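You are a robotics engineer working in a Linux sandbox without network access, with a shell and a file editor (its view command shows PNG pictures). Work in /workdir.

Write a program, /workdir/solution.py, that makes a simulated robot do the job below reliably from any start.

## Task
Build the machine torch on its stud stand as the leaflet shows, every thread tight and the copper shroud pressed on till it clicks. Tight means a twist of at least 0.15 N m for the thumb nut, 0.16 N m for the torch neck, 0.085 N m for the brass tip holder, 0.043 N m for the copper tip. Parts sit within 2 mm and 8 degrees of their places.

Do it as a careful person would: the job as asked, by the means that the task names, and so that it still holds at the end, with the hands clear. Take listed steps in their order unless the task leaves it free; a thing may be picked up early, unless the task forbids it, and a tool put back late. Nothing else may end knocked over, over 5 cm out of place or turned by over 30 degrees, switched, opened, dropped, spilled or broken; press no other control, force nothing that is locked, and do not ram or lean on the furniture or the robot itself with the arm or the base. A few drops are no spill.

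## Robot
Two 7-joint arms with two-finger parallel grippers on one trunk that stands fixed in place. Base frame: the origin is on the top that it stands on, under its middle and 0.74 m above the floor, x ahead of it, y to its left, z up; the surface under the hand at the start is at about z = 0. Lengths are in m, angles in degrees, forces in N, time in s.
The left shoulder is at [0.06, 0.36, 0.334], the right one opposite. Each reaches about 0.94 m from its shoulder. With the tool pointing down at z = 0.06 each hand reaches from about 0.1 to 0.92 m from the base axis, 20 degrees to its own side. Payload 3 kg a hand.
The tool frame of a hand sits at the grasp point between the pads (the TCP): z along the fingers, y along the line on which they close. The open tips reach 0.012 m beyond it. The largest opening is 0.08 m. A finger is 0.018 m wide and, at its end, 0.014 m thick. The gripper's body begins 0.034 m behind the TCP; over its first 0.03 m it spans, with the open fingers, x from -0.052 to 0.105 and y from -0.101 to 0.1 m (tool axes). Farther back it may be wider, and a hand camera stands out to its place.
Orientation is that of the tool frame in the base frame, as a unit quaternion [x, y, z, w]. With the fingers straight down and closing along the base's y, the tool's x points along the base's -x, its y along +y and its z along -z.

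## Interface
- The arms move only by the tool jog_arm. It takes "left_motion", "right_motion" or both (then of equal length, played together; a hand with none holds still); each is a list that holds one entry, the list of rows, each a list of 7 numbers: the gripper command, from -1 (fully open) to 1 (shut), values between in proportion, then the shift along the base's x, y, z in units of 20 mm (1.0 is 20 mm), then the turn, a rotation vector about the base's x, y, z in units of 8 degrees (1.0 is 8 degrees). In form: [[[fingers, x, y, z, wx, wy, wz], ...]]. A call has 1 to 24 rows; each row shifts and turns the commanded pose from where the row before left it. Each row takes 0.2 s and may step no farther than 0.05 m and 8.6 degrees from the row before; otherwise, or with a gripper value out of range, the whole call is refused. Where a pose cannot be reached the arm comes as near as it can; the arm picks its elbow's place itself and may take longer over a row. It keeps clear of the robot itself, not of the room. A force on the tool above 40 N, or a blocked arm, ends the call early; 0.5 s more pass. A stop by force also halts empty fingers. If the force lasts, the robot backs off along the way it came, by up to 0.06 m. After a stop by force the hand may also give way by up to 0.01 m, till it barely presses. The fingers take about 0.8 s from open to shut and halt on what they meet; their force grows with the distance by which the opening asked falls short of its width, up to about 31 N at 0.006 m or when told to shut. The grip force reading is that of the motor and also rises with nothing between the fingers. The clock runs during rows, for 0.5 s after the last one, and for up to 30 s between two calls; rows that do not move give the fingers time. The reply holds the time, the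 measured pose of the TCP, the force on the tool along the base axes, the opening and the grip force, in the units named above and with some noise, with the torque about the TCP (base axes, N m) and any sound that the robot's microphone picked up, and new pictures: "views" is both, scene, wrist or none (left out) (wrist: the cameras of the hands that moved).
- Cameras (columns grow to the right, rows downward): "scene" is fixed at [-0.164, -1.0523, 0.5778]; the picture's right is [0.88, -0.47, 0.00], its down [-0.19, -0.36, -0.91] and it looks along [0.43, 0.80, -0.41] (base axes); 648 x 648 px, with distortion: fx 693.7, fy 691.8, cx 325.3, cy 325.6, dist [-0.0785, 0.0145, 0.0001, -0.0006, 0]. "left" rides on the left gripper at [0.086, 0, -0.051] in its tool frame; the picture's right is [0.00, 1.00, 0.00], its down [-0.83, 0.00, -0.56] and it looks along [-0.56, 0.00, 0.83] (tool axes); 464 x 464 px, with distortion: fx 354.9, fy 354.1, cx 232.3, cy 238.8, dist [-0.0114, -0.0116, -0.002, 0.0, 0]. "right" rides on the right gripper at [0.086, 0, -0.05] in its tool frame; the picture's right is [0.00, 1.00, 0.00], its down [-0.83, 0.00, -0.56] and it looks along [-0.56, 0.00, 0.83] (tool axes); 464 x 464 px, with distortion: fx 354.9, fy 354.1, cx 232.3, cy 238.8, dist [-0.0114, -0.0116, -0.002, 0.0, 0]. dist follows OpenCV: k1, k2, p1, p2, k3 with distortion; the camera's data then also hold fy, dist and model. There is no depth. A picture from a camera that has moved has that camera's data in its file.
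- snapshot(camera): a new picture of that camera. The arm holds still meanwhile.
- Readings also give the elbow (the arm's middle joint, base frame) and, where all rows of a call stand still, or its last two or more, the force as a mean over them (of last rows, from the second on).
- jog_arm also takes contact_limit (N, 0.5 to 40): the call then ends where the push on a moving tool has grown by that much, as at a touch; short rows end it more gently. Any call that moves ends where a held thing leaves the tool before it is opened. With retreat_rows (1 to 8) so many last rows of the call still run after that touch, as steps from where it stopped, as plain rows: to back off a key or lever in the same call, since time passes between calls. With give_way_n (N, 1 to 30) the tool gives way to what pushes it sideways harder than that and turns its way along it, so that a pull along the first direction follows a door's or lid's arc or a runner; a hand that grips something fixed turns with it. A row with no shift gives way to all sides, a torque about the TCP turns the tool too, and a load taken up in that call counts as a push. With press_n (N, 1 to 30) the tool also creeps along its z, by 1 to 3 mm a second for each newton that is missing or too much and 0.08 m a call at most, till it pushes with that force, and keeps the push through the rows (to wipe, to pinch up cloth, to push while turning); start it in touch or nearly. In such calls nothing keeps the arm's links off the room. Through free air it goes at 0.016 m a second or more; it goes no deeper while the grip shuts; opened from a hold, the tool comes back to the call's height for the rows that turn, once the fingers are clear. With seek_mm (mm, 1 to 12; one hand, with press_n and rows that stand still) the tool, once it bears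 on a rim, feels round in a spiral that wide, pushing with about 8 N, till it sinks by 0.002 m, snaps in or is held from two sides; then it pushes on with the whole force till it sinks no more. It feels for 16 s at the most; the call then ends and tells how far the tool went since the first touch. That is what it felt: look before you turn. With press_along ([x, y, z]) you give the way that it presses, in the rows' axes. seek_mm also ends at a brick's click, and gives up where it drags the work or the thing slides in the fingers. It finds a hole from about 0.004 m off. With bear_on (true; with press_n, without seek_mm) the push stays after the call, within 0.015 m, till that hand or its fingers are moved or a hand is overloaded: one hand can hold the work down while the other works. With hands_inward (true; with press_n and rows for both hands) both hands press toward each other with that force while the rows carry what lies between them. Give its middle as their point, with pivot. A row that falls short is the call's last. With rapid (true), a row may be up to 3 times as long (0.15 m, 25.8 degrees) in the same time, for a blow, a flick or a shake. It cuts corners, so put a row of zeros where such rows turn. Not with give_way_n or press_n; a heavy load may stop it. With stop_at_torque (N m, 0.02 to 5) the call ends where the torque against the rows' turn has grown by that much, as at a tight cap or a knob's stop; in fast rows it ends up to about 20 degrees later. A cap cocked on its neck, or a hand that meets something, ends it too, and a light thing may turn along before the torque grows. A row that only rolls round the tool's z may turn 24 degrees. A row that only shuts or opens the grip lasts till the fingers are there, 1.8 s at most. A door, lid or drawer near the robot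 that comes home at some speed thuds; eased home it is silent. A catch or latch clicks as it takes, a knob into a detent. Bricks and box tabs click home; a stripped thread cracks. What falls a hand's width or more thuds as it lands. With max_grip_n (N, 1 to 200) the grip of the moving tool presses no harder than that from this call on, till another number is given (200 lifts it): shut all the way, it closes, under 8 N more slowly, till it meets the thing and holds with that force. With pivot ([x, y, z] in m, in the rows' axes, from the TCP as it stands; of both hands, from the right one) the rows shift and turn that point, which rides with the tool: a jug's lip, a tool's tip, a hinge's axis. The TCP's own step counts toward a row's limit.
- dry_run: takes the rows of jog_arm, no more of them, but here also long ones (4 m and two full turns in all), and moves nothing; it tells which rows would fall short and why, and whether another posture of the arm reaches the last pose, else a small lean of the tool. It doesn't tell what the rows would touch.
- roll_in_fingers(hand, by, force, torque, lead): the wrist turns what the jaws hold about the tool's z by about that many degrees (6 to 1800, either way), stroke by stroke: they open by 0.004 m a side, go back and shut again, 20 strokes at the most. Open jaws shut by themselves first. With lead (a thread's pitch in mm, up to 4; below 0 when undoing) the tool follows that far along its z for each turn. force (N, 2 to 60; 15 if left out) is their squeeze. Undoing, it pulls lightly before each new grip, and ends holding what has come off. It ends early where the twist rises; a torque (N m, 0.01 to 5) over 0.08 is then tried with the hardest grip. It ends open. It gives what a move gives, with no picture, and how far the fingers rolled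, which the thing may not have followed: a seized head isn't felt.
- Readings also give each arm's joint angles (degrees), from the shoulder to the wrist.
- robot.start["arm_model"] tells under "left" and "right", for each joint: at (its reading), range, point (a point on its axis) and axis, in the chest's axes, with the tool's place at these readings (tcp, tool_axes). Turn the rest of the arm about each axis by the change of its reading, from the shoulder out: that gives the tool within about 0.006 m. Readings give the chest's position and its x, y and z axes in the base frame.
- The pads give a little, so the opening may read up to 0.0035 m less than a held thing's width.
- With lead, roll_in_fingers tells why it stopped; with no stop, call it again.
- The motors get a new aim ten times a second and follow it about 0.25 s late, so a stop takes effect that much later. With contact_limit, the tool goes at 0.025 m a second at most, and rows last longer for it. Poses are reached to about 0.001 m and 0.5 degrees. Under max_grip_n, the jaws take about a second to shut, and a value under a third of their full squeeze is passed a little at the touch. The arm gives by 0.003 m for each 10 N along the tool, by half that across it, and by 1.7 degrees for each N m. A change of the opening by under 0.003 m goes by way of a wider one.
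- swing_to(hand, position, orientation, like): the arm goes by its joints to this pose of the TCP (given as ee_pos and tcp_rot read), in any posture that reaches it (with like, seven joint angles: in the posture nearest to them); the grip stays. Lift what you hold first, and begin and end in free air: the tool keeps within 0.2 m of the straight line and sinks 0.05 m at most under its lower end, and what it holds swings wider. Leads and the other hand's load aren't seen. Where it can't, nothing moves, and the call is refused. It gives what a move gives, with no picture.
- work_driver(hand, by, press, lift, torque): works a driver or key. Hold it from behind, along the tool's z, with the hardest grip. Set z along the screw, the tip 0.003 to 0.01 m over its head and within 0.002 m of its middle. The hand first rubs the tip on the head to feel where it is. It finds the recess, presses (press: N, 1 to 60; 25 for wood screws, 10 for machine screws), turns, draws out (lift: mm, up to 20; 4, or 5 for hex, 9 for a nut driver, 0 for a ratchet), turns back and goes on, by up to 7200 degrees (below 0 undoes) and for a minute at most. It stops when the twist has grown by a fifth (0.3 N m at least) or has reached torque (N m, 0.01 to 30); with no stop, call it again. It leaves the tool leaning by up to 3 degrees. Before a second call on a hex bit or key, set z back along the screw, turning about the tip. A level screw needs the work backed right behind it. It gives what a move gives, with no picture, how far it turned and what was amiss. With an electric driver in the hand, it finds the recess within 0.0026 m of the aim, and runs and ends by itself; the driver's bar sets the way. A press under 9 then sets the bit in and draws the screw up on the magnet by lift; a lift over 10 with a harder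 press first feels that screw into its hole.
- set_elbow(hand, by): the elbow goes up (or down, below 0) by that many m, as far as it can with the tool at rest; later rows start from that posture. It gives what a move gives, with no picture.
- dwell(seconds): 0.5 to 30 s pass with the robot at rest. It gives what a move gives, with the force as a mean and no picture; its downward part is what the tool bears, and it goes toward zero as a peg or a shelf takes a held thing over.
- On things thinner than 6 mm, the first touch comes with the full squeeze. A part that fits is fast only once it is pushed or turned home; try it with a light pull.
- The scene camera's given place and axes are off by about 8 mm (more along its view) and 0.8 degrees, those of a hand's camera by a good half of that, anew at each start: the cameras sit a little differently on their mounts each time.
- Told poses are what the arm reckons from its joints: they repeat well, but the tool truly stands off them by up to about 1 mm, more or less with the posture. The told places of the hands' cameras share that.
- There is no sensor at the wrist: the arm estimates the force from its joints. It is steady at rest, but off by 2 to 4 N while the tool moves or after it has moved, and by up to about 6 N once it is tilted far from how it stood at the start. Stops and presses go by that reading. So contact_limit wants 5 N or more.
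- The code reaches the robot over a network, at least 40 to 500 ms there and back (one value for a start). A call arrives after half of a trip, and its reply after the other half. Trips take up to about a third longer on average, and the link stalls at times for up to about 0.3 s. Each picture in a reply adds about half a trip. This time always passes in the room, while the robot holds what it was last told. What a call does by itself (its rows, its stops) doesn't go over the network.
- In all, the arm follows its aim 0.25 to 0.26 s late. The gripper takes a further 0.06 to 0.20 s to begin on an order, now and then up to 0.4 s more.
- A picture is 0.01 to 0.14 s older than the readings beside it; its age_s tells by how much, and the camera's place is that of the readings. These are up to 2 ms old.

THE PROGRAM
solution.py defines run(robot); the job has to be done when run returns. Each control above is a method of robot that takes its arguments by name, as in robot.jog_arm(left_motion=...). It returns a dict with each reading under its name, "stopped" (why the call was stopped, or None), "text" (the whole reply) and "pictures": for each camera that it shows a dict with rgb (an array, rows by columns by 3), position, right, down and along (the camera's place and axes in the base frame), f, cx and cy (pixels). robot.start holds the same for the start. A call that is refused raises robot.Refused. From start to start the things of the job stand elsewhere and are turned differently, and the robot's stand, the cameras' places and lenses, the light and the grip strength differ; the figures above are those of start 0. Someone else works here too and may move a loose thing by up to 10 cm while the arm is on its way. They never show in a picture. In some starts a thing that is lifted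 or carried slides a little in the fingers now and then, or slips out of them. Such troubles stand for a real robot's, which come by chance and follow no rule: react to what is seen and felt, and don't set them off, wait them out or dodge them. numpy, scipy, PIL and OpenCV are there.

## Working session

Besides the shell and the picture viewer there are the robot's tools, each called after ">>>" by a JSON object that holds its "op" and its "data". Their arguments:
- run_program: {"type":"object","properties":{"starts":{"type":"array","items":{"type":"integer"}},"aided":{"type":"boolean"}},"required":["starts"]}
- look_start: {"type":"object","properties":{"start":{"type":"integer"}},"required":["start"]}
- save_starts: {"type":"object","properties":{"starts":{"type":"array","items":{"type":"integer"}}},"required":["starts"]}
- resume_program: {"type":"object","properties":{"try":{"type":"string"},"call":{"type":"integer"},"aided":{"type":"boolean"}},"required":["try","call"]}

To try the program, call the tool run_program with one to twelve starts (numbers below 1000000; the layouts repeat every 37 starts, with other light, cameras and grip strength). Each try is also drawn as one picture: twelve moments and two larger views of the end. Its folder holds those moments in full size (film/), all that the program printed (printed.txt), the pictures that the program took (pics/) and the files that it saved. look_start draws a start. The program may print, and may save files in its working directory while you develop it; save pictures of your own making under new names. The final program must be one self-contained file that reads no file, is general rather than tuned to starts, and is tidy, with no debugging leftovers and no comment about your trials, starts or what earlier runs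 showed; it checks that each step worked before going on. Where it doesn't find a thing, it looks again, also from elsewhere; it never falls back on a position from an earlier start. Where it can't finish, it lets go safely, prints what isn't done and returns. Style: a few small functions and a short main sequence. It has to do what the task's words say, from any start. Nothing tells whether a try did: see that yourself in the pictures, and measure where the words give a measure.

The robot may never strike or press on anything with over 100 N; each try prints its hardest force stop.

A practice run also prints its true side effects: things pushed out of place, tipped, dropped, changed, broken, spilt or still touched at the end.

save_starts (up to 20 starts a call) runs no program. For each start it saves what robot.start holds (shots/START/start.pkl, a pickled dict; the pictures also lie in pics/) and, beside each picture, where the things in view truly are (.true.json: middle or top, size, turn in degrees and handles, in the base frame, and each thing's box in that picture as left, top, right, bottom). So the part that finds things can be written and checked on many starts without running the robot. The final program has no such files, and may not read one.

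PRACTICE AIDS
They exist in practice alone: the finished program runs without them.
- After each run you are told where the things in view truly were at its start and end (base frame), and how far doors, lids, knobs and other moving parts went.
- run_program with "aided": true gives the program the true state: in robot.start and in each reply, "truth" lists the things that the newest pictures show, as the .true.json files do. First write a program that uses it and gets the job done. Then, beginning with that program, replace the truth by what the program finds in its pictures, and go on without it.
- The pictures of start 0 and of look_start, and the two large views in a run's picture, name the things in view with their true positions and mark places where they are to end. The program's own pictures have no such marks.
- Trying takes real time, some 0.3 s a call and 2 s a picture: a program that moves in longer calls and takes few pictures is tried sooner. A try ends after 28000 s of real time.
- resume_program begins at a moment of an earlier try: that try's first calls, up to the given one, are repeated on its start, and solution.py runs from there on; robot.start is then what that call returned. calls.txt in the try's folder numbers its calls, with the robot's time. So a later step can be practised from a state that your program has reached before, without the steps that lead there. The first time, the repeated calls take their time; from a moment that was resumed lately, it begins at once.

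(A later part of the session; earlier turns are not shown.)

```bash
cd /workdir; cat src/e_eyes.py src/f_plan.py
```

```text
# ------------------------------------------------------------------ looking

CAMERA = frame([0.0861, 0, -0.0501], [-0.5626, 0, 0.8267], [0, 1, 0])   # in the tool frame


def sight(bearing, dip):
    return heading(bearing) * math.cos(math.radians(dip)) - UP * math.sin(math.radians(dip))


def viewpoint(target, bearing, dip, distance, roll=0):
    """The tool pose whose camera looks at the target along that bearing and dip."""
    along = sight(bearing, dip)
    return frame(target - distance * along, along, turn(along, roll) @ heading(bearing + 90)) @ inv(CAMERA)


def look(arm):
    """A picture of the arm's camera, with the robot's own parts masked."""
    view = View(arm.cell.call("snapshot", camera=arm.side)["pictures"][arm.side], arm)
    bodies = [each.body(each.q, each.gap, each.T) for each in arm.cell.arms]
    P = np.vstack([middles[0] for middles, _ in bodies] + [POST_BALLS[:, :3]])
    radii = np.concatenate([radii for _, radii in bodies] + [POST_BALLS[:, 3]])
    local = apply(inv(view.T), P)
    for i in np.argsort(-local[:, 2]):
        (x, y, depth), radius = local[i], radii[i]
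        if depth > 1.3 * radius and max(abs(x), abs(y)) < 0.7 * depth + radius:
            centre = view.project(P[i]).round().astype(int).tolist()
            cv2.circle(view.robot, centre, round((radius + MM) * view.focal[0] / depth), round(depth / MM), -1)
    return view


def marks(view):
    """Rays (camera frame) and descriptors of the marks of print in the view."""
    green = cv2.GaussianBlur(view.rgb[..., 1].astype(np.float32), (0, 0), 0.7)
    grey = np.clip(green * 150 / np.percentile(green, 90), 0, 255).astype(np.uint8)
    points, descriptors = cv2.SIFT_create(contrastThreshold=0.02, enable_precise_upscale=True).detectAndCompute(
        grey, (view.robot == 9999).astype(np.uint8))
    if len(points) < 2:
        return np.zeros((0, 3)), np.zeros((0, 128), np.float32)
    return view.rays([p.pt for p in points]), descriptors


def shared_marks(a, b):
    """Rays of the marks on one plane that both views show."""
    pairs = [(m[0].queryIdx, m[0].trainIdx) for m in cv2.BFMatcher().knnMatch(a[1], b[1], k=2)
             if len(m) == 2 and m[0].distance < 0.75 * m[1].distance]
    if len(pairs) < 20:
        return np.zeros((2, 0, 3))
    rays = np.array([a[0][[i for i, _ in pairs]], b[0][[j for _, j in pairs]]])
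    good = cv2.findHomography(rays[0, :, :2].copy(), rays[1, :, :2].copy(), cv2.RANSAC, 1 / 355)[1][:, 0] > 0
    return rays[:, good & (good.sum() >= 18)]


def solve_print(views, matches, arms):
    """Corrects the cameras' mounts so that the print lies on one plane in all views. Gives its points and normal."""
    def on_plane(x):
        mounts = {arm: nudged(np.eye(4), x[6 * k:6 * k + 6]) for k, arm in enumerate(arms)}
        cameras = [view.told @ mounts[view.arm] for view in views]
        points, errors = [], [x[:12] / np.tile(np.repeat([0.01, 0.02], 3), 2)]
        for i, j, (a, b) in matches:
            rays, eye = a @ cameras[i][:3, :3].T, cameras[i][:3, 3]
            points.append(eye + rays * ((1 - eye @ x[12:]) / (rays @ x[12:]))[:, None])
            seen = apply(inv(cameras[j]), points[-1])
            errors.append(355 * (seen[:, :2] / seen[:, 2:] - b[:, :2]).ravel() * min(1, 6 / math.sqrt(len(a))))
        return np.concatenate(errors), np.vstack(points), mounts

    x = least_squares(lambda x: on_plane(x)[0], np.r_[np.zeros(12), 1.9, 0, -1], loss="soft_l1", x_scale="jac").x
    _, points, mounts = on_plane(x)
    for arm in arms:
        arm.mount = mounts[arm]
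    for view in views:
        view.T = view.told @ view.arm.mount
    return points, unit(x[12:])


def read_leaflet(cell):
    """Both cameras look at the leaflet from all round: that tells how they sit on the hands, and where it stands."""
    views, found, matches = [], [], []
    target = np.array([0.58, 0.0, 0.12])
    for arm in cell.arms:
        arm.other.make_room(target)
        outward = np.sign(arm.foot[1])
        for bearing, dip, distance, roll, aside in ((0, 40, 0.42, 0, 0), (-25, 40, 0.40, 70, 0), (10, 45, 0.27, 0, 0.08),
                                                    (-35, 45, 0.30, -70, -0.08), (0, 50, 0.26, 90, -0.08),
                                                    (20, 40, 0.38, -90, 0.05), (-10, 62, 0.3, 180, 0)):
            goals = [viewpoint(target + [0, aside * outward, 0], bearing * outward, dip + more, distance + back, roll * outward)
                     for more in (0, 10, 20) for back in (0, 0.05, 0.1)]
            if arm.go_to_any(goals, np.arange(9) / 2) is None:
                continue
            views.append(look(arm))
            found.append(marks(views[-1]))
            matches += [(len(found) - 1, j, shared_marks(found[-1], found[j])) for j in range(len(found) - 1)]
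            matches = [match for match in matches if match[2].size]
            if len(views) <= 3 and matches:
                rays = matches[-1][2][0] @ views[matches[-1][0]].T[:3, :3].T
                eye = views[matches[-1][0]].eye
                target[1] = np.median(eye[1] + rays[:, 1] * (target[0] - eye[0]) / rays[:, 0])
    if any(sum(views[i].arm is arm for i, _, _ in matches) < 4 for arm in cell.arms):
        raise Failed("the leaflet is not in sight")
    points, normal = solve_print(views, matches, cell.arms)
    across = unit(np.cross(UP, normal))
    middle = np.median(points, axis=0)
    middle += across * (np.percentile(points @ across, [0.5, 99.5]).mean() - middle @ across)
    slope = np.cross(normal, across)
    return Thing("leaflet", frame(middle + slope * (0.13 - middle[2]) / slope[2], normal, slope))


def table_colour(views):
    """The commonest colour in the views."""
    rgb = np.concatenate([view.rgb[:340:4, ::4].reshape(-1, 3) for view in views]) + 1.0
    colour = np.median(rgb, axis=0)
    for tolerance in (0.3, 0.15, 0.1, 0.07):
        off = np.log(rgb / colour)
        colour = np.median(rgb[(np.ptp(off, axis=1) < tolerance) & (np.abs(off[:, 1]) < 0.4)], axis=0)
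    return colour


def look_at(arm, target, bearing, dip, distance):
    """A view of the target from about that side, as a list; empty if the arm finds no place for it."""
    options = grid(np.array([0, -25, 25]), np.array([0, -12, 12]), np.array([0, 0.04]), np.arange(0, 360, 45))
    goals = [viewpoint(target, bearing + b, dip + d, distance + back, roll) for b, d, back, roll in options]
    return [] if arm.go_to_any(goals, np.abs(options) @ [0.04, 0.08, 20, 0]) is None else [look(arm)]


def survey(cell, offset=0.0):
    """Pictures of the whole table top, in two rows."""
    stops = [(0.39, y, 0) for y in (0.08, 0.24, 0.4, 0.56)] + [(0.22, y, 180) for y in (0.64, 0.48, 0.32, 0.16, 0)]
    views = []
    for arm in sorted(cell.arms, key=lambda arm: -arm.q[0]):
        arm.other.make_room(arm.foot * 0.2 + 0.3 * X)
        own = [view for x, y, bearing in stops
               for view in look_at(arm, np.array([x, y * np.sign(arm.foot[1]) + offset, 0.01]), bearing, 66, 0.29)]
        arm.white = table_colour(own) if arm.white is None else arm.white
        views += own
    return views


def look_across(arm):
    """A view with the hand rolled to one side, as a list; empty if there is no room for that."""
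    q, aim = arm.q, arm.aim
    for degrees in (80, -80, 45, -45):
        aside = q + degrees * np.eye(7)[6]
        if arm.chain.slack(aside) > 4 and arm.margin(aside)[0] > -0.014 and arm.leg_is_clear(q, aside) and arm.travel(aside):
            view = look(arm)
            arm.travel(q)
            arm.slide(aim)
            return [view]
    return []


def views_round(cell, point, distance, count=2, others=()):
    """Pictures of the point from different sides, taken by the arm that is best placed for it."""
    options = grid(np.arange(0, 360, 30), np.array([54, 66, 78]), np.array([0, 0.04, 0.12]), np.array([0, 180]))
    goals = np.array([viewpoint(point, bearing, dip, distance + back, roll) for bearing, dip, back, roll in options])
    probes = point + 0.01 * np.vstack([np.eye(3), -np.eye(3)[:2]])
    costs = options @ [0, 0.04, 25, 0.005] + [6 * hidden(probes, (goal @ CAMERA)[:3, 3], others).mean() for goal in goals]
    views, free = [], np.ones(len(options), bool)
    for arm in sorted(cell.arms, key=lambda arm: arm.unease(point)):
        arm.other.make_room(point)
        while len(views) < count and (k := arm.go_to_any(goals[free], costs[free])) is not None:
            views.append(look(arm))
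            free &= np.abs((options[:, 0] - options[free][k, 0] + 180) % 360 - 180) > 75
        if len(views) == count:
            break
    return views


def refresh(cell, views, target=None):
    """Brings what is known of the loose parts up to date with the views."""
    for thing in sorted(cell.loose, key=lambda thing: thing is not target):
        others = cell.around(thing)
        middles = [thing.T @ pose(thing.shape.middle)]
        if thing is target:
            middles += list(climb(thing.kind, thing.middle, [(view, view.unexplained(others)) for view in views], others))
        elif sum(view.outline(thing, others)[-1] > 0.6 for view in views) < 2:
            continue
        seen = settle_on(thing.kind, middles, views, others)
        note('   refresh', thing.kind, thing is target, round(seen.score, 2), (seen.middle * 1000).round(1), ((seen.middle - thing.middle) * 1000).round(1), round(angle(seen.axis, UP)), off_truth(cell, seen))
        if seen.score > (SURE if thing is target else LIKELY):
            thing.T, thing.score = seen.T, seen.score
        else:
            cell.things.remove(thing)
            cell.mistaken.append(thing)
            cell.last_seen = thing.middle * [1, 1, 0]
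    take_stock(views, cell.things, cell.mistaken)


def inspect(cell, thing):
    """Measures a loose part from close by."""
    views = views_round(cell, thing.middle, 0.145 + thing.shape.size, 2, cell.around(thing))
    if len(views) < 2:
        raise Mishap(f"no hand gets a view of the {thing.kind}")
    refresh(cell, views, thing)
    if thing not in cell.things:
        raise Mishap(f"the {thing.kind} is not where it was")


def find(cell, kind):
    """A loose part of that kind. If none is known, it is looked for: where one went missing, then everywhere."""
    for offset in (None, 0.08, -0.04, 0.0):
        if any(thing.kind == kind for thing in cell.loose):
            break
        if offset is not None:
            refresh(cell, survey(cell, offset))
        elif cell.last_seen is not None:
            refresh(cell, views_round(cell, cell.last_seen, 0.3, 3))
    found = [thing for thing in cell.loose if thing.kind == kind]
    if not found:
        raise Failed(f"no {kind} is in sight")
    return max(found, key=lambda thing: thing.score)

# ------------------------------------------------------------------ planning

DOWN = np.diag([-1.0, 1, -1])   # the axes of a tool that points down
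STANDOFF = 0.075                # from here a hand goes straight to a part
HOLD = np.dtype([("T", float, (4, 4)), ("width", float), ("pitch", float), ("cost", float)])   # T: the tool in the part's frame


def opening_for(kind):
    return SHAPES[kind].width + 9 * MM


def backed(tools, by):
    return tools @ pose([0, 0, -by])


def tilt_of(tools):
    return np.degrees(np.arccos(np.clip(-tools[..., 2, 2], -1, 1)))


def band_holds(shape, band):
    """The ways to hold a part by one of its solids."""
    step = max(1, round((band.z1 - band.z0) / MM / 8)) * MM
    asides = np.array([0, -14, 14, -30, 30] if band.a else [0, -5, 5] if band.r0 < 6 * MM else [0, -4, 4]) * MM
    pitch, x, z = grid(np.arange(-170, 181, 10), asides, np.arange(band.z0 - 3 * MM, band.z1 + 4 * MM, step)).T
    T = backed(pose(np.column_stack([x, 0 * x, z]), turn(Y, pitch) @ DOWN), 4 * MM)
    line = np.arange(band.z0 + 0.25 * MM, band.z1, 0.5 * MM)
    on_pad = (line[:, None] * UP + (np.clip(x, -band.a, band.a)[:, None] * X - T[:, :3, 3])[:, None]) @ T[:, :3, :3]
    inside = np.minimum(9 * MM - np.abs(on_pad[..., 0]), 10 * MM - np.abs(on_pad[..., 2] - 2 * MM))
    touch = np.clip(inside / (3 * MM), 0, 1)
    length = touch.sum(1) / 2   # mm of the band that lie well on the pads
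    lever = np.hypot(touch @ line / np.maximum(touch.sum(1), 1) - shape.height / 2, x * (band.a > 0))
    width = 2 * (band.b + band.r0)
    cost = np.maximum(0, 12 - length) / 6 + lever / 0.04 + 2 * (1 - width / shape.width) + np.abs(x) * 100 * (band.a == 0)
    hand = gripper_balls(width)
    P = apply(T, hand[:, :3])
    margins = np.where(hand[:, 3] > 0.01, 4 * MM, -0.5 * MM)
    clear = (shape.distance(P) - hand[:, 3] > margins).all(1) & (length > 3.5)
    for wider in (solid for solid in shape.solids if solid.b + solid.r0 > band.b + band.r0 + MM):
        clear &= (wider.distance(P) - hand[:, 3]).min(1) > 1.5 * MM
    return np.array(list(zip(T, [width] * len(T), pitch, cost)), HOLD)[clear]


@lru_cache(maxsize=None)
def holds(kind):
    shape = SHAPES[kind]
    bands = [s for s in shape.solids if s.r0 == s.r1 and s.x == 0 and (s.a > 0) == (kind in PLATES) and s.r0 > 4 * MM]
    return np.sort(np.concatenate([band_holds(shape, band) for band in bands]), order="cost")


def symmetries(kind):
    """The turns about its middle that leave a part as it is."""
    shape = SHAPES[kind]
    yaws = turn(UP, np.arange(0, 360, 180 if kind in PLATES else 15 if shape.round else 60))
    R = np.concatenate([yaws, yaws @ turn(X, 180)]) if kind in TWO_ENDED else yaws
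    return pose(shape.middle, R) @ pose(-shape.middle)


def hand_room(cell, tools, opening, skip):
    """What speaks against the open hand going to each of the tool poses; infinite where it has no room."""
    cost = np.zeros(len(tools))
    for back, least, weight in ((0, 0.4, 0.1), (7, 1, 0.25), (18, 1.5, 0.1), (35, 2, 0.05), (55, 2, 0.05)):
        left = np.flatnonzero(np.isfinite(cost))
        if len(left):
            gap = cell.hand_gap(backed(tools[left], back * MM), opening, skip, 6 * MM) / MM
            cost[left] += np.where(gap < least, np.inf, weight * (6 - gap))
    return cost


def reachable(cell, arms, tools, starts, costs, opening, skip):
    """Those tool poses that have room and are in reach, the best first: (cost, index, arm, posture at its start)."""
    order = np.argsort(costs)[:min(np.isfinite(costs).sum(), 4000)]
    pool = []
    for some in np.split(order, [n for n in (100, 300, 700, 1500, 2500) if n < len(order)]):
        room = hand_room(cell, tools[some], opening, skip)
        ceiling = costs[some].max(initial=0) + 3
        some, room = some[np.isfinite(room)], room[np.isfinite(room)]
        for arm in arms if len(some) else ():
            index, Q, effort = arm.ways_in(tools[some], starts[some], opening)
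            pool += zip(costs[some[index]] + room[index] + effort, some[index], [arm] * len(Q), Q)
        pool.sort(key=lambda way: way[0])
        while pool and pool[0][0] < ceiling:
            yield pool.pop(0)
    yield from pool


def awkwardness(tools):
    """What speaks against setting a part down with the tool at these slants."""
    tilt = tilt_of(tools)
    return np.where(tilt > 100, np.inf, np.minimum(tilt / 12, 2 + tilt / 90))


def placing_holds(cell, kind, options, seats, skip):
    """Those holds by which the part can be set down on one of the seats, with that in their cost."""
    tools = (seats[::1 + len(seats) // 13, None] @ options["T"]).reshape(-1, 4, 4)
    cost = awkwardness(tools)
    cost[cost < np.inf] += hand_room(cell, tools[cost < np.inf], opening_for(kind), skip)
    options = options.copy()
    options["cost"] += cost.reshape(-1, max(len(options), 1)).min(0, initial=np.inf)
    return np.sort(options[np.isfinite(options["cost"])], order="cost")


def taking_holds(cell, kind, seats, skip=()):
    """The best few holds of each pitch for a hand that takes the part over to set it on one of the seats."""
    options = placing_holds(cell, kind, holds(kind)[tilt_of(seats[0] @ holds(kind)["T"]) < 35], seats, skip)
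    rank = np.array([(options["pitch"][:i] == pitch).sum() for i, pitch in enumerate(options["pitch"])])
    return options[np.argsort(rank + 0.1 * options["cost"])[:40]]


def clear_height(cell, seat, kind):
    """How far above the seat a part is clear of the things round it."""
    near = [thing for thing in cell.things if thing.distance(seat[None, :3, 3], 0.2)[0] < SHAPES[kind].radius + 0.05]
    bottom = Thing(kind, seat).box[0][2]
    return max([0] + [thing.box[1][2] - bottom for thing in near if thing.kind in PARTS + FIXTURES]) + 0.022


def lookout(tools, height):
    """Where a tool waits, over its place, so that its camera sees the place."""
    return shifted(tools, height * UP - 0.05 * np.sin(np.radians(tilt_of(tools)))[..., None] ** 2 * tools[..., :3, 2])


def ways_to_put(arm, load, seats, skip=(), count=5):
    """Ways to set down a part that is held like the load, the best first: (posture at the lookout, seat)."""
    tools = seats @ inv(load.T)
    starts = lookout(tools, clear_height(arm.cell, seats[0], load.kind))
    ways = reachable(arm.cell, [arm], tools, starts, awkwardness(tools) + arm.cell.whim(len(tools)), opening_for(load.kind), skip)
    return [(posture, seats[k]) for _, (_, k, _, posture) in zip(range(count), ways)]


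def hands_gap(giver, giver_opening, takers, taker_opening):
    """The gap between one hand and another, for each pose of the other."""
    a, b = (gripper_balls(opening).astype(np.float32) for opening in (giver_opening, taker_opening))
    return ball_gap(apply((inv(giver) @ takers).astype(np.float32), b[:, :3]), b[:, 3], a[:, :3], a[:, 3])


def partners(kind, giver, options):
    """Those holds (with T in the part's frame) by which one hand can take the part from another, and their turns."""
    opening, S = opening_for(kind), symmetries(kind)
    turns, index = np.repeat(S, len(options), 0), np.tile(np.arange(len(options)), len(S))
    takers = options[index]
    for giver_back, taker_back in ((0, 0), (0, 10), (10, 0), (0, 25), (25, 0), (0, 50)):
        gap = hands_gap(backed(giver, giver_back * MM), opening, backed(turns @ takers["T"], taker_back * MM), opening)
        takers["cost"] += np.maximum(0, 6 * MM - gap) * 100
        takers, turns = takers[gap > 1.5 * MM], turns[gap > 1.5 * MM]
        if not len(takers):
            break
    order = np.argsort(takers["cost"])
    return takers[order], turns[order]


def plan_pick(cell, thing, seats, skip):
    """The best way to take up the part, for the seats if any: (cost, arm, posture, the part's pose turned to suit, hold)."""
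    kind, poses = thing.kind, thing.T @ symmetries(thing.kind)
    options = holds(kind)[(tilt_of(poses[:, None] @ holds(kind)["T"]) < 50).any(0)]
    direct, takers = options, options[:0]
    if seats is not None:
        direct, takers = placing_holds(cell, kind, options, seats, skip), taking_holds(cell, kind, seats, skip)
        options["cost"] += takers["cost"].min(initial=np.inf) + 6
        options = np.concatenate([direct, options])

    @lru_cache(maxsize=None)
    def leads_on(arm, h):
        if h >= len(direct):
            return len(partners(kind, options["T"][h], takers)[0])
        return seats is None or ways_to_put(arm, Thing(kind, inv(options["T"][h])), seats, skip, 1)

    tools = (poses[:, None] @ options["T"]).reshape(-1, 4, 4)
    costs = np.tile(options["cost"], len(poses)) + (tilt_of(tools) / 30) ** 2 + cell.whim(len(tools))
    costs[(tilt_of(tools) > 50) | (apply(tools, [[-0.009, 0, 0.012], [0.009, 0, 0.012]])[..., 2].min(1) < 0)] = np.inf
    for cost, k, arm, posture in reachable(cell, cell.arms, tools, backed(tools, STANDOFF), costs, opening_for(kind), skip):
        s, h = divmod(k, len(options))
        if leads_on(arm, h):
            return cost, arm, posture, poses[s], options[h]
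        if leads_on.cache_info().currsize > 100:
            break
    return None


def meetings(giver, between, count=150):
    """Poses of the giving tool, all over the space between the arms, with the taking tool at between from it."""
    rng, toward = np.random.default_rng(0), unit(giver.other.foot - giver.foot)
    spread = angle(UP, between[:3, 2])
    points = rng.uniform([0.24, -0.14, 0.16], [0.42, 0.14, 0.34], (count, 3))
    normal = unit(np.cross(UP, between[:3, 2]) + 1e-6 * X)
    own = np.column_stack([np.cross(normal, UP), normal, UP])
    R = (turn(UP, rng.uniform(-50, 50, count)) @ turn(toward, rng.uniform(-25, 25, count))
         @ turn(np.cross(toward, UP), spread * rng.uniform(0.4, 0.9, count)) @ frame(0 * UP, -UP, -toward)[:3, :3] @ own.T)
    return pose(points, R)


def plan_handover(giver, seats):
    """Ways for the other hand to take the load, the best first: (postures of giver and taker, the load turned, hold)."""
    cell, taker, kind = giver.cell, giver.other, giver.load.kind
    options, turns = partners(kind, inv(giver.load.T), taking_holds(cell, kind, seats))
    ways = []
    for hold, load in list(zip(options, giver.load.T @ turns))[:12]:
        between = load @ hold["T"]
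        tools = meetings(giver, between, 60)
        index, QA = giver.chain.postures(tools)
        keep = giver.margin(QA, taker.rest(tools[0, :3, 3])) > 0 if len(QA) else []
        index, QA = index[keep], QA[keep]
        for i, QB, effort in zip(*taker.ways_in(tools @ between, backed(tools @ between, STANDOFF), opening_for(kind))):
            for qa in QA[index == i]:
                cost = hold["cost"] + effort + giver.effort(qa[None])[0] + tools[i, 2, 3] * 6 + tilt_of(tools[i] @ between) / 40
                ways.append((cost, qa, QB, load, hold))
        if len(ways) > 100:
            break
    for _, qa, qb, load, hold in sorted(ways, key=lambda way: way[0])[:60]:
        if taker.margin(qb, qa)[0] > 0:
            yield qa, qb, load, hold


def in_the_way(cell, thing, margin):
    """The loose parts that come nearer than the margin to the thing on its way up."""
    P = apply(thing.T, thing.shape.skin) + np.array([3, 7, 13, 22, 35])[:, None, None] * MM * UP
    return [other for other in cell.loose if other is not thing and other.distance(P).min() < margin]


def free_seats(cell, thing):
    """Poses in which the part, slanted as it is, can rest on the table or a board, well clear of everything."""
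    radius = np.linalg.norm((apply(thing.T, thing.shape.corners) - thing.middle)[:, :2], axis=1).max()
    ys = [other.T[1, 3] for other in cell.things]
    xs, ys = np.arange(0.08, 0.58, 0.004), np.arange(min(ys + [-0.44]), max(ys + [0.44]), 0.004)
    points = grid(xs, ys, np.array([6, 16, 24, 36, 50]) * MM).reshape(len(xs), len(ys), 5, 3)
    filled = cell.distance(points, [thing], 0.004) < 0.002
    on_board = filled[..., 0] & (cell.distance(points[..., 0, :], [t for t in cell.things if "board" not in t.kind]) < -0.002)
    room = np.array([cv2.distanceTransform(np.pad(mask & ~filled[..., 1:].any(-1), 1).astype(np.uint8), cv2.DIST_L2, 5)[1:-1, 1:-1]
                     for mask in (~filled[..., 0], on_board)]) * 0.004 - radius
    level = points[..., 0, :] * [1, 1, 0]
    cost = np.linalg.norm(level - thing.middle, axis=-1) * 3 + np.maximum(0, 0.035 - room) * 150
    for point, reach in [(cell.built[0].T[:3, 3], 0.14 + radius)] + [(arm.foot, 0.24) for arm in cell.arms]:
        cost += np.maximum(0, reach - np.linalg.norm(level - point, axis=-1)) * 100
    cost += np.maximum(0, level[..., 0] - 0.44) * 50 + np.where(room < 4 * MM, np.inf, 0) + cell.whim(cost.size).reshape(cost.shape)
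    floor, i, j = np.unravel_index(cost.argmin(), cost.shape)
    spot = level[i, j] + (floor * 12 * MM - thing.box[0][2]) * UP
    return pose(spot, turn(UP, np.arange(0, 360, 30))) @ shifted(thing.T, -thing.middle * [1, 1, 0])
```

```bash
cd /workdir; cat src/g_work.py; cat src/h_build.py
```

```text
# ------------------------------------------------------------------ handling

STILL = [[1, 0, 0, 0, 0, 0, 0]] * 2   # rows in which a hand that holds something stands still
FIRM = 31                             # N


@dataclass
class Place:
    """Where a part is to go: its seats, how far above them it begins to go on and ends, and the thing under them."""
    seats: np.ndarray
    entry: float = 0.0
    base: Thing = None


def squeeze(kind):
    return FIRM if kind in PLATES + LONG_PARTS else 16 if kind == "insulator ring" else 25


def home_in(arm, thing, hold, others):
    """From the standoff, measures the part on the way in, and brings the open fingers round it."""
    level = angle(thing.axis, UP) % 90 < 0.1 or angle(thing.axis, UP) % 90 > 89.9
    spread = (1.5, 1.5, 1) + (0.001 if level else 1.5,) * 2 + (3,)
    known = replace(thing)
    arm.slide(backed(thing.T @ hold, STANDOFF))
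    views = look_across(arm)
    for back in (STANDOFF, 0.03):
        if back < STANDOFF:
            arm.slide(backed(thing.T @ hold, back))
        views.append(look(arm))
        seen = track(known, views, spread, others)
        note('   home_in', round(seen.score, 2), round(rate(seen, views[-1:], others), 2), ((seen.middle - known.middle) * 1000).round(1), turn_of(seen.T[:3, :3] @ known.T[:3, :3].T).round(1), off_truth(arm.cell, seen))
        if rate(seen, views[-1:], others) < LIKELY * min(1, views[-1].outline(seen, others)[-1] / 0.6):
            raise Mishap(f"the {thing.kind} is not where it was")
        thing.T = seen.T
    arm.slide(backed(thing.T @ hold, 0.012), contact_limit=10)
    arm.slide(thing.T @ hold, contact_limit=8)
    if apart(arm.T, thing.T @ hold)[0] > 2 * MM:
        raise Mishap(f"the fingers do not get round the {thing.kind}")
    return views


def grip(arm, thing, width):
    """Shuts the fingers on the part, which is the arm's load from then on."""
    arm.set_fingers(0, max_grip_n=squeeze(thing.kind))
    if not width - 3.5 * MM < arm.gap < width + 2.5 * MM:
        arm.set_fingers(opening_for(thing.kind))
        raise Mishap(f"the fingers did not shut on the {thing.kind}")
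    arm.load = Thing(thing.kind, inv(arm.T) @ thing.T)
    arm.load.T[1, 3] -= arm.load.middle[1]


def check_grip(arm, view, pushed=False):
    """Measures how the load sits in the fingers. It slides up or down; that it has turned needs a push or clear signs."""
    known, pads = arm.carried[0], arm.T @ pose([0, 0, 6 * MM])
    x, _, z = 0.05 + 3 * np.abs(pads[2, :3])
    yaw, others = 0.001 if known.shape.round else 0.5, arm.cell.around(known)
    slid = track(known, [view], (x, 0.5, z, 0.05, 0.1, yaw), others, pads)
    turned = track(known, [view], (x + 0.5, 0.5, z + 0.5, 0.5, 8, yaw), others, pads)
    seen = turned if turned.score > slid.score * (1.15 if pushed else 1.4) else slid
    note('   check_grip', round(slid.score, 2), round(turned.score, 2), ((slid.middle - known.middle) @ pads[:3, :3] * 1000).round(1), ((turned.middle - known.middle) @ pads[:3, :3] * 1000).round(1), (turn_of(turned.T[:3, :3] @ known.T[:3, :3].T) @ pads[:3, :3]).round(1)[1], 'TURNED' * (seen is turned), off_truth(arm.cell, seen))
    if seen.score < LIKELY * min(1, view.outline(seen, others)[-1] / 0.6):
        raise Mishap(f"the {known.kind} has shifted in the fingers")
    if seen is slid and np.abs((seen.middle - known.middle) @ pads[:3, [0, 2]]).max() < 1.5 * MM:
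        seen = fit(known, [view], (0.03, 0.4, 0.03, 0.05, 0.1, yaw), others, pads)
    arm.load.T = inv(arm.T) @ seen.T


def lift(arm):
    """Raises the load till it is clear of what it stood on or between."""
    cell, held = arm.cell, arm.carried[0]
    rises = np.arange(0.015, 0.13, 0.005)
    gaps = cell.distance(apply(held.T, held.shape.skin) + rises[:, None, None] * UP).min(1)
    arm.slide(shifted(arm.T, rises[np.argmax(gaps > 0.012)] * UP), speed=0.4)
    arm.back_off(0.03)
    check_grip(arm, look(arm))


def let_go(arm):
    """Opens the fingers and draws the hand back. Gives the part that it held."""
    thing, arm.load = arm.carried[0], None
    arm.set_fingers(opening_for(thing.kind))
    arm.back_off(0.015, speed=0.3)
    arm.back_off(0.045)
    return thing


def pick(cell, thing, plan):
    _, arm, posture, thing.T, hold = plan
    note('PICK', thing.kind, arm.side, round(plan[0], 1), hold["pitch"], (hold["T"][:3, 3] * 1000).round(1), round(float(tilt_of(thing.T @ hold["T"]))))
    arm.other.make_room(thing.middle)
    arm.set_fingers(opening_for(thing.kind))
    if not arm.travel(posture):
        raise Mishap(f"the hand finds no way to the {thing.kind}")
    home_in(arm, thing, hold["T"], cell.around(thing))
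    grip(arm, thing, hold["width"])
    cell.things.remove(thing)
    lift(arm)
    return arm


def hand_over(giver, seats):
    """Passes the load to the other hand, which takes it so that it can go on the seats."""
    taker, kind = giver.other, giver.load.kind
    taker.set_fingers(opening_for(kind))
    for (giver_q, taker_q, giver.load.T, hold), _ in zip(plan_handover(giver, seats), range(6)):
        note('HANDOVER', giver_q.round(), taker_q.round(), hold["pitch"], (hold["T"][:3, 3] * 1000).round(1))
        taker.make_room(giver.chain.forward(giver_q)[0][0, :3, 3])
        if giver.travel(giver_q) and taker.travel(taker_q):
            break
    else:
        raise Mishap(f"the hands find no way to pass the {kind} on")
    check_grip(giver, look(giver))
    thing = giver.carried[0]
    home_in(taker, thing, hold["T"], [])
    grip(taker, thing, hold["width"])
    let_go(giver)
    taker.back_off(0.03)
    giver.make_room(seats[0, :3, 3])
    check_grip(taker, look(taker))
    return taker


def aim(arm, place, seat):
    """Brings the load over the seat, measuring both by the camera. Gives the seat as this hand sees it."""
    cell, base, seen = arm.cell, place.base, seat
    high = clear_height(cell, seat, arm.load.kind)
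    arm.slide(lookout(seat @ inv(arm.load.T), high))
    views = look_across(arm) if base else []
    for heights in ([high, place.entry + 0.006], [place.entry + 0.003]):
        views.append(look(arm))
        check_grip(arm, views[-1])
        if base:
            found = track(base, views, (1.2, 1.2, 0.8, 0.001, 0.001, 0.001 if base.shape.round else 0.5), cell.around(base))
            note('   aim', len(views), round(found.score, 2), ((found.middle - base.middle) * 1000).round(1), turn_of(found.T[:3, :3] @ base.T[:3, :3].T).round(2))
            seen = found.T @ inv(base.T) @ seat
        for height in heights:
            arm.slide(shifted(seen, height * UP) @ inv(arm.load.T))
    return seen


def lower(arm, seat, entry):
    """Lowers the load till it meets something; if that is a rim, feels for the hole. Tells whether it is down."""
    def height():
        return arm.carried[0].T[2, 3] - seat[2, 3]

    enough = np.clip(entry / 2, 1.7 * MM, 3 * MM) if entry else 4 * MM
    arm.slide(shifted(seat, -2.5 * MM * UP) @ inv(arm.load.T), speed=0.08, contact_limit=6)
    note('   lower', round(height() * 1000, 1), 'of', round(entry * 1000, 1), ((arm.carried[0].T[:2, 3] - seat[:2, 3]) * 1000).round(1))
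    for _ in range(2 if entry else 0):
        if height() > enough:
            arm.jog(STILL, press_n=8, seek_mm=3, press_along=[0, 0, -1])
            check_grip(arm, look(arm), pushed=True)
            note('   sought', round(height() * 1000, 1), ((arm.carried[0].T[:2, 3] - seat[:2, 3]) * 1000).round(1))
            if angle(arm.carried[0].axis, seat[:3, 2]) > 6:
                return False
        if enough < height() < entry - 3 * MM:
            arm.slide(shifted(arm.T, -(height() + 2 * MM) * UP), speed=0.08, contact_limit=12)
            note('   lower', round(height() * 1000, 1))
    return height() < enough


def put(arm, place):
    """Brings the load onto its place, by way of the other hand if need be. Gives the arm that holds it, and the seat."""
    ways = ways_to_put(arm, arm.load, place.seats)
    if not ways:
        arm = hand_over(arm, place.seats)
        ways = ways_to_put(arm, arm.load, place.seats)
    arm.other.make_room(place.seats[0, :3, 3])
    seat = next((seat for posture, seat in ways if arm.travel(posture)), None)
    if seat is None:
        raise Mishap(f"the hand finds no way to set the {arm.load.kind} down")
    note('PUT', arm.load.kind, arm.side, arm.q.round())
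    for _ in range(3):
        seen = aim(arm, place, seat)
        if lower(arm, seen, place.entry):
            return arm, seen
        rise = clear_height(arm.cell, seat, arm.load.kind) + seat[2, 3] - arm.carried[0].T[2, 3]
        arm.slide(shifted(arm.T, rise * UP), speed=0.3)
    raise Mishap(f"the {arm.load.kind} does not go on")


def blockers(cell, thing, seats):
    """The loose parts that keep this one from going to the seats, and else a plan to pick it."""
    found = in_the_way(cell, thing, -MM) + ([] if seats is None else in_the_way(cell, Thing(thing.kind, seats[0]), 4 * MM))
    found = [other for other in found if other is not thing]
    plan = None if found else plan_pick(cell, thing, seats, [thing])
    if found or plan:
        return found, plan
    places = np.array([thing.middle] + ([] if seats is None else [seats[0, :3, 3]]))
    near = sorted((other for other in cell.loose if other is not thing),
                  key=lambda other: other.distance(places, 0.2).min() - other.box[1][2] / 2)
    for count in (1, 2, 4):
        if plan_pick(cell, thing, seats, [thing] + near[:count]):
            return near[:count][::-1], None
    raise Mishap(f"the hands have no room for the {thing.kind}")


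def fetch(cell, thing, seats=None, waiting=()):
    """Takes the part up for the seats, after setting aside what is in its way. Gives the arm that holds it."""
    for _ in range(5):
        inspect(cell, thing)
        found, plan = blockers(cell, thing, seats)
        if plan:
            return pick(cell, thing, plan)
        found = [other for other in found if other not in waiting]
        if not found:
            break
        note('ASIDE', found[0].kind, found[0].middle.round(3))
        put_away(fetch(cell, found[0], None, (*waiting, thing)))
    raise Mishap(f"the {thing.kind} is shut in")


def put_away(arm):
    """Sets the load down on a free spot, level if the hand can do that."""
    cell, kind = arm.cell, arm.load.kind
    hanging = Thing(kind, pose(arm.T[:3, 3], DOWN) @ arm.load.T)
    for resting in (levelled(hanging), hanging):
        seats = free_seats(cell, resting)
        arm.other.make_room(seats[0, :3, 3])
        for posture, seat in ways_to_put(arm, arm.load, seats):
            if arm.travel(posture):
                arm.slide(shifted(seat, 0.012 * UP) @ inv(arm.load.T), speed=0.5, contact_limit=8)
                lower(arm, seat, 0)
                cell.things.append(replace(let_go(arm), score=LIKELY))
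                return
    raise Mishap(f"the {arm.side} hand finds no place to lay the {kind} down")

# ------------------------------------------------------------------ the torch

@dataclass(frozen=True)
class Thread:
    start: float   # the height in mm at which the part rests on it, not yet turned
    pitch: float
    tight: float   # N m
    tool: float    # the height of the tool over the part's bottom, in mm


@dataclass(frozen=True)
class Step:
    """A part, what it is aimed by, and the heights in mm at which its bottom begins to go on and ends."""
    kind: str
    base: str
    entry: float
    seat: float
    x: float = 0
    y: float = 0
    thread: Thread = None

    def pose(self, cell, height=None):
        return cell.built[0].T @ pose(np.array([self.x, self.y, self.seat if height is None else height]) * MM)

    def place(self, cell):
        end = self.seat if self.thread is None else self.thread.start
        turns = pose(R=turn(UP, np.arange(0, 360, 15))) if self.kind == "brass tip holder" else symmetries(self.kind)
        base = next((thing for thing in cell.built if thing.kind == self.base), None)
        return Place(self.pose(cell, end) @ turns, (self.entry - end) * MM, base)


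STEPS = [
    Step("insulating plate", "stand", 84.7, 21.9),
    Step("spring housing", "stand", 84.7, 29.8),
    *[Step("die spring", "spring housing", 45.8, 34, x, y) for x, y in POCKETS],
    Step("neck plate", "stand", 84.7, 46),
    *[Step("thumb nut", "neck plate", 84.7, 67.8, x, 0, Thread(74.3, 1.0, 0.15, 17.5)) for x in STUDS],
    Step("torch neck", "neck plate", 83.5, 72.1, thread=Thread(78.4, 2.0, 0.16, 66)),
    Step("insulator ring", "torch neck", 156, 140.2),
    Step("brass tip holder", "torch neck", 156, 148.7, thread=Thread(152.9, 1.25, 0.085, 20)),
    Step("gas diffuser", "brass tip holder", 172.7, 148.8),
    Step("copper tip", "torch neck", 172.7, 166, thread=Thread(169.4, 1.0, 0.043, 21)),
    Step("copper shroud", "torch neck", 195, 139.8),
]
STROKE = 240   # degrees that the wrist turns in one go


def roll(arm, degrees, pitch=0.0, step=24, **options):
    """Turns the tool about its own axis, clockwise for degrees above 0, following a thread of that pitch."""
    n, z = max(1, math.ceil(abs(degrees) / step)), arm.aim[:3, 2]
    row = [1 - arm.opening / 0.04, *(z * pitch * MM * degrees / 360 / n / 0.02).tolist(), *(z * degrees / n / 8).tolist()]
    return arm.jog([row] * n, **options)


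class Screwing:
    """Screws a part home that rests on its thread, stroke by stroke, watching it go down."""

    def __init__(self, cell, part, step):
        self.cell, self.part, self.step, self.thread = cell, part, step, step.thread
        self.arm = max(cell.arms, key=lambda arm: np.linalg.norm(part.middle - arm.foot))
        self.hold = pose([0, 0, self.thread.tool * MM], DOWN)
        self.others = cell.around(part)
        self.start = self.seat = None

    @property
    def height(self):
        return self.part.T[2, 3] - self.seat

    def come_down(self):
        """Brings the open hand round the part, with the wrist wound back."""
        arm, part = self.arm, self.part
        arm.other.make_room(part.middle)
        arm.set_fingers(opening_for(part.kind))
        poses = part.T @ symmetries(part.kind)
        index, Q = arm.chain.postures(backed(poses @ self.hold, STANDOFF), ELBOWS[:1] + [10, 0, -15, 0, 0, 0, 0])
        k = np.argmin(np.abs(arm.chain.wound(Q) - 42))
        if not arm.travel(Q[k]):
            raise Mishap(f"the hand finds no way to the {part.kind}")
        part.T = poses[index[k]]
        views = home_in(arm, part, self.hold, self.others)
        base = self.step.place(self.cell).base
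        seen = track(base, views, (1.2, 1.2, 1, 0.001, 0.001, 0.5), self.cell.around(base))
        self.start, self.seat = arm.T, self.step.seat * MM + seen.T[2, 3] - base.T[2, 3]
        note('   come_down', arm.q.round(), 'height', round(self.height * 1000, 2), 'base', round(seen.score, 2), ((seen.middle - base.middle) * 1000).round(1))

    def wind_back(self):
        """Opens the fingers, turns back, measures the part, and gets ready to grip it again. Gives the degrees turned."""
        arm, part = self.arm, self.part
        arm.set_fingers(opening_for(part.kind))
        turned = (turn_of(arm.T[:3, :3] @ self.start[:3, :3].T) @ self.start[:3, 2] + 60) % 360 - 60
        roll(arm, -turned)
        yaw = 0.001 if part.shape.round else 20
        seen = track(part, [look(arm)], (0.15, 0.15, 1.2, 0.001, 0.001, yaw), self.others)
        part.T = min(seen.T @ symmetries(part.kind), key=lambda T: apart(T @ self.hold, self.start)[1] + 1000 * (
            arm.chain.wound(arm.q) + turn_of((T @ self.hold)[:3, :3] @ arm.T[:3, :3].T) @ arm.T[:3, 2] < 5))
        note('   stroke', round(turned), 'height', round(self.height * 1000, 2), round(seen.score, 2), arm.q.round(), off_truth(self.cell, part))
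        if seen.score < LIKELY:
            raise Mishap(f"the {part.kind} has come off its thread")
        if abs(arm.q[2]) > 45:
            arm.back_off(STANDOFF)
            self.come_down()
        else:
            arm.slide(part.T @ self.hold)
        return turned

    def run_down(self):
        """Turns the part with a light grip till it is on its seat and sinks no more."""
        heights, stroke = [self.height], self.thread.pitch * MM * STROKE / 360
        while len(heights) < 5 or heights[-5] - heights[-1] > stroke:
            idle = len(heights) > 2 and heights[-3] - heights[-1] < stroke
            if idle and self.height < 1.5 * MM:
                return
            self.arm.set_fingers(0, max_grip_n=14)
            roll(self.arm, STROKE, self.thread.pitch, stop_at_torque=0.15, **({"press_n": 5} if idle else {}))
            self.wind_back()
            heights.append(self.height)
        raise Mishap(f"the {self.part.kind} does not run down its thread")

    def tighten(self):
        """Turns on with a firm grip till the twist is over the least, and then till the fingers slip."""
        arm = self.arm
        for _ in range(3):
            arm.set_fingers(0, max_grip_n=FIRM)
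            reply = roll(arm, 120, self.thread.pitch, step=5, stop_at_torque=self.thread.tight + 0.025)
            note('   twist', reply["stopped"], reply[arm.side + "_moment"])
            if "torque" in str(reply["stopped"]):
                roll(arm, 50, step=5)
                arm.set_fingers(opening_for(self.part.kind))
                return
            self.wind_back()
        raise Mishap(f"the {self.part.kind} does not get tight")

    def finish(self):
        self.come_down()
        self.run_down()
        self.tighten()
        self.arm.back_off(0.015, speed=0.3)
        self.arm.back_off(0.045)
        seat = self.step.pose(self.cell)
        self.part.T = pose(seat[:3, 3], track(self.part, [look(self.arm)], (0.3, 0.3, 0.5, 0.001, 0.001, 20), self.others).T[:3, :3])


def press_home(arm, since):
    """Presses the shroud on till it clicks."""
    for force in (12, 25):
        arm.jog(STILL * 2, press_n=force, press_along=[0, 0, -1])
        if any("snap" in sound or "click" in sound for sound in arm.cell.sounds[since:]):
            return
    raise Mishap("the copper shroud does not click")


def check_placed(cell, part, views):
    """Makes sure that the part is at its place, by the views at hand or else from two other sides."""
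    others = cell.around(part)
    for closer in [False] * bool(views) + [True]:
        views = views_round(cell, part.middle, 0.145 + part.shape.size) if closer else views
        seen = track(part, views, (0.4 + closer, 0.4 + closer, 3, 2, 2, 1), others)
        sights = [(view, view.unexplained(others)) for view in views]
        rival = settle_on(part.kind, climb(part.kind, part.middle, sights, others), views, others)
        note('   in place', round(seen.score, 2), ((seen.middle - part.middle) * 1000).round(1), round(angle(seen.axis, part.axis), 1), 'rival', round(rival.score, 2), ((rival.middle - part.middle) * 1000).round(1), round(angle(rival.axis, UP)), off_truth(cell, part))
        seen = rival if rival.score > 1.15 * seen.score else seen
        slant = math.sin(math.radians(angle(seen.axis, part.axis)))
        if seen.score > LIKELY and np.linalg.norm(seen.middle - part.middle) < 2.5 * MM and slant < 0.12:
            return
    cell.in_work, cell.last_seen = None, part.middle * [1, 1, 0]
    part.T, part.score = seen.T, seen.score
    if seen.score < SURE:
        cell.things.remove(part)
    raise Mishap(f"the {part.kind} is not in its place")


def set_in(cell, step):
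    """Fetches the step's part and leaves it on its place. Gives the arm that did it."""
    place, since = step.place(cell), len(cell.sounds)
    arm, seat = put(fetch(cell, find(cell, step.kind), place.seats), place)
    if step.kind == "copper shroud":
        press_home(arm, since)
    let_go(arm)
    cell.in_work = Thing(step.kind, seat if seat[2, 2] > 0 else seat @ symmetries(step.kind)[-1])
    cell.things.append(cell.in_work)
    return arm


def mount(cell, step):
    """Does one step of the leaflet. After a mishap it goes on with a part that is on already."""
    views = [] if cell.in_work else [look(set_in(cell, step))]
    part = cell.in_work
    check_placed(cell, part, views)
    if step.thread:
        Screwing(cell, part, step).finish()
    part.T[:3, 3], cell.in_work = step.pose(cell)[:3, 3], None
    cell.built.append(part)


def recover(cell):
    """Gets both hands empty and into free air."""
    for arm in cell.arms:
        if arm.load is None and arm.margin(arm.q)[0] < 0:
            arm.set_fingers(max(arm.gap + 6 * MM, arm.opening))
            arm.back_off(0.06)
    for arm in cell.arms:
        if arm.load is not None:
            put_away(arm)


def persist(cell, job, *arguments):
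    """Does the job, with new tries after mishaps."""
    for cell.mishaps in range(8):
        try:
            if cell.mishaps:
                recover(cell)
            return job(cell, *arguments)
        except (Mishap, cell.robot.Refused) as mishap:
            print("trying again:", mishap)
            note('MISHAP', mishap)
    raise Failed("too many mishaps")


def shut_in_later(cell, thing):
    """Whether the loose part would be much harder to get at beside what is built before it."""
    if cell.built[0].distance(thing.middle[None], 0.2)[0] > 0.11:
        return False
    steps = STEPS[:max(i for i, step in enumerate(STEPS) if step.kind == thing.kind) + 1]
    seats, loose, things = steps[-1].place(cell).seats, cell.loose, cell.things
    now = plan_pick(cell, thing, seats, loose)
    cell.things = things + [Thing(step.kind, step.pose(cell)) for step in steps[:-1]]
    later = plan_pick(cell, thing, seats, loose)
    cell.things = things
    return now is not None and (later is None or later[0] > now[0] + 5)


def clear_the_stand(cell):
    """Sets aside the parts that stand too near the stand."""
    for thing in sorted(cell.loose, key=lambda thing: -thing.box[1][2]):
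        if thing in cell.things and shut_in_later(cell, thing):
            note('ASIDE', thing.kind, thing.middle.round(3))
            put_away(fetch(cell, thing))


def get_bearings(cell):
    """Finds the leaflet, the stand, the boards and the parts, keeping high over the table till then."""
    clutter = Thing("clutter", pose([0.3, 0, 0]))
    cell.things = [clutter, Thing("leaflet's strip", pose([0.57, 0, 0]))]
    leaflet = read_leaflet(cell)
    cell.things = [clutter, leaflet]
    known, views = [leaflet] + [Thing("robot's foot", pose(arm.foot)) for arm in cell.arms], []
    for offset in (0, 0.08):
        if any(lacking(kind, known) for kind in FIXTURES + PARTS):
            views += survey(cell, offset)
            take_stock(views, known)
    cell.things, cell.built = known, [thing for thing in known if thing.kind == "stand"]
    if not cell.built:
        raise Failed("the stand is not in sight")


def stand_clear(cell):
    """Takes both hands, empty, away from the work."""
    try:
        recover(cell)
        for arm in cell.arms:
            arm.make_room(cell.built[0].middle if cell.built else 0.4 * X)
    except (Failed, Mishap) as failure:
        print("the hands may not be clear:", failure)


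def run(robot):
    cell = Cell(robot)
    try:
        get_bearings(cell)
        persist(cell, clear_the_stand)
        for step in STEPS:
            persist(cell, mount, step)
        print("the torch is built")
    except Failed as failure:
        print(f"stopped: {failure}. Not done:", ", ".join(step.kind for step in STEPS[max(0, len(cell.built) - 1):]))
    stand_clear(cell)
```

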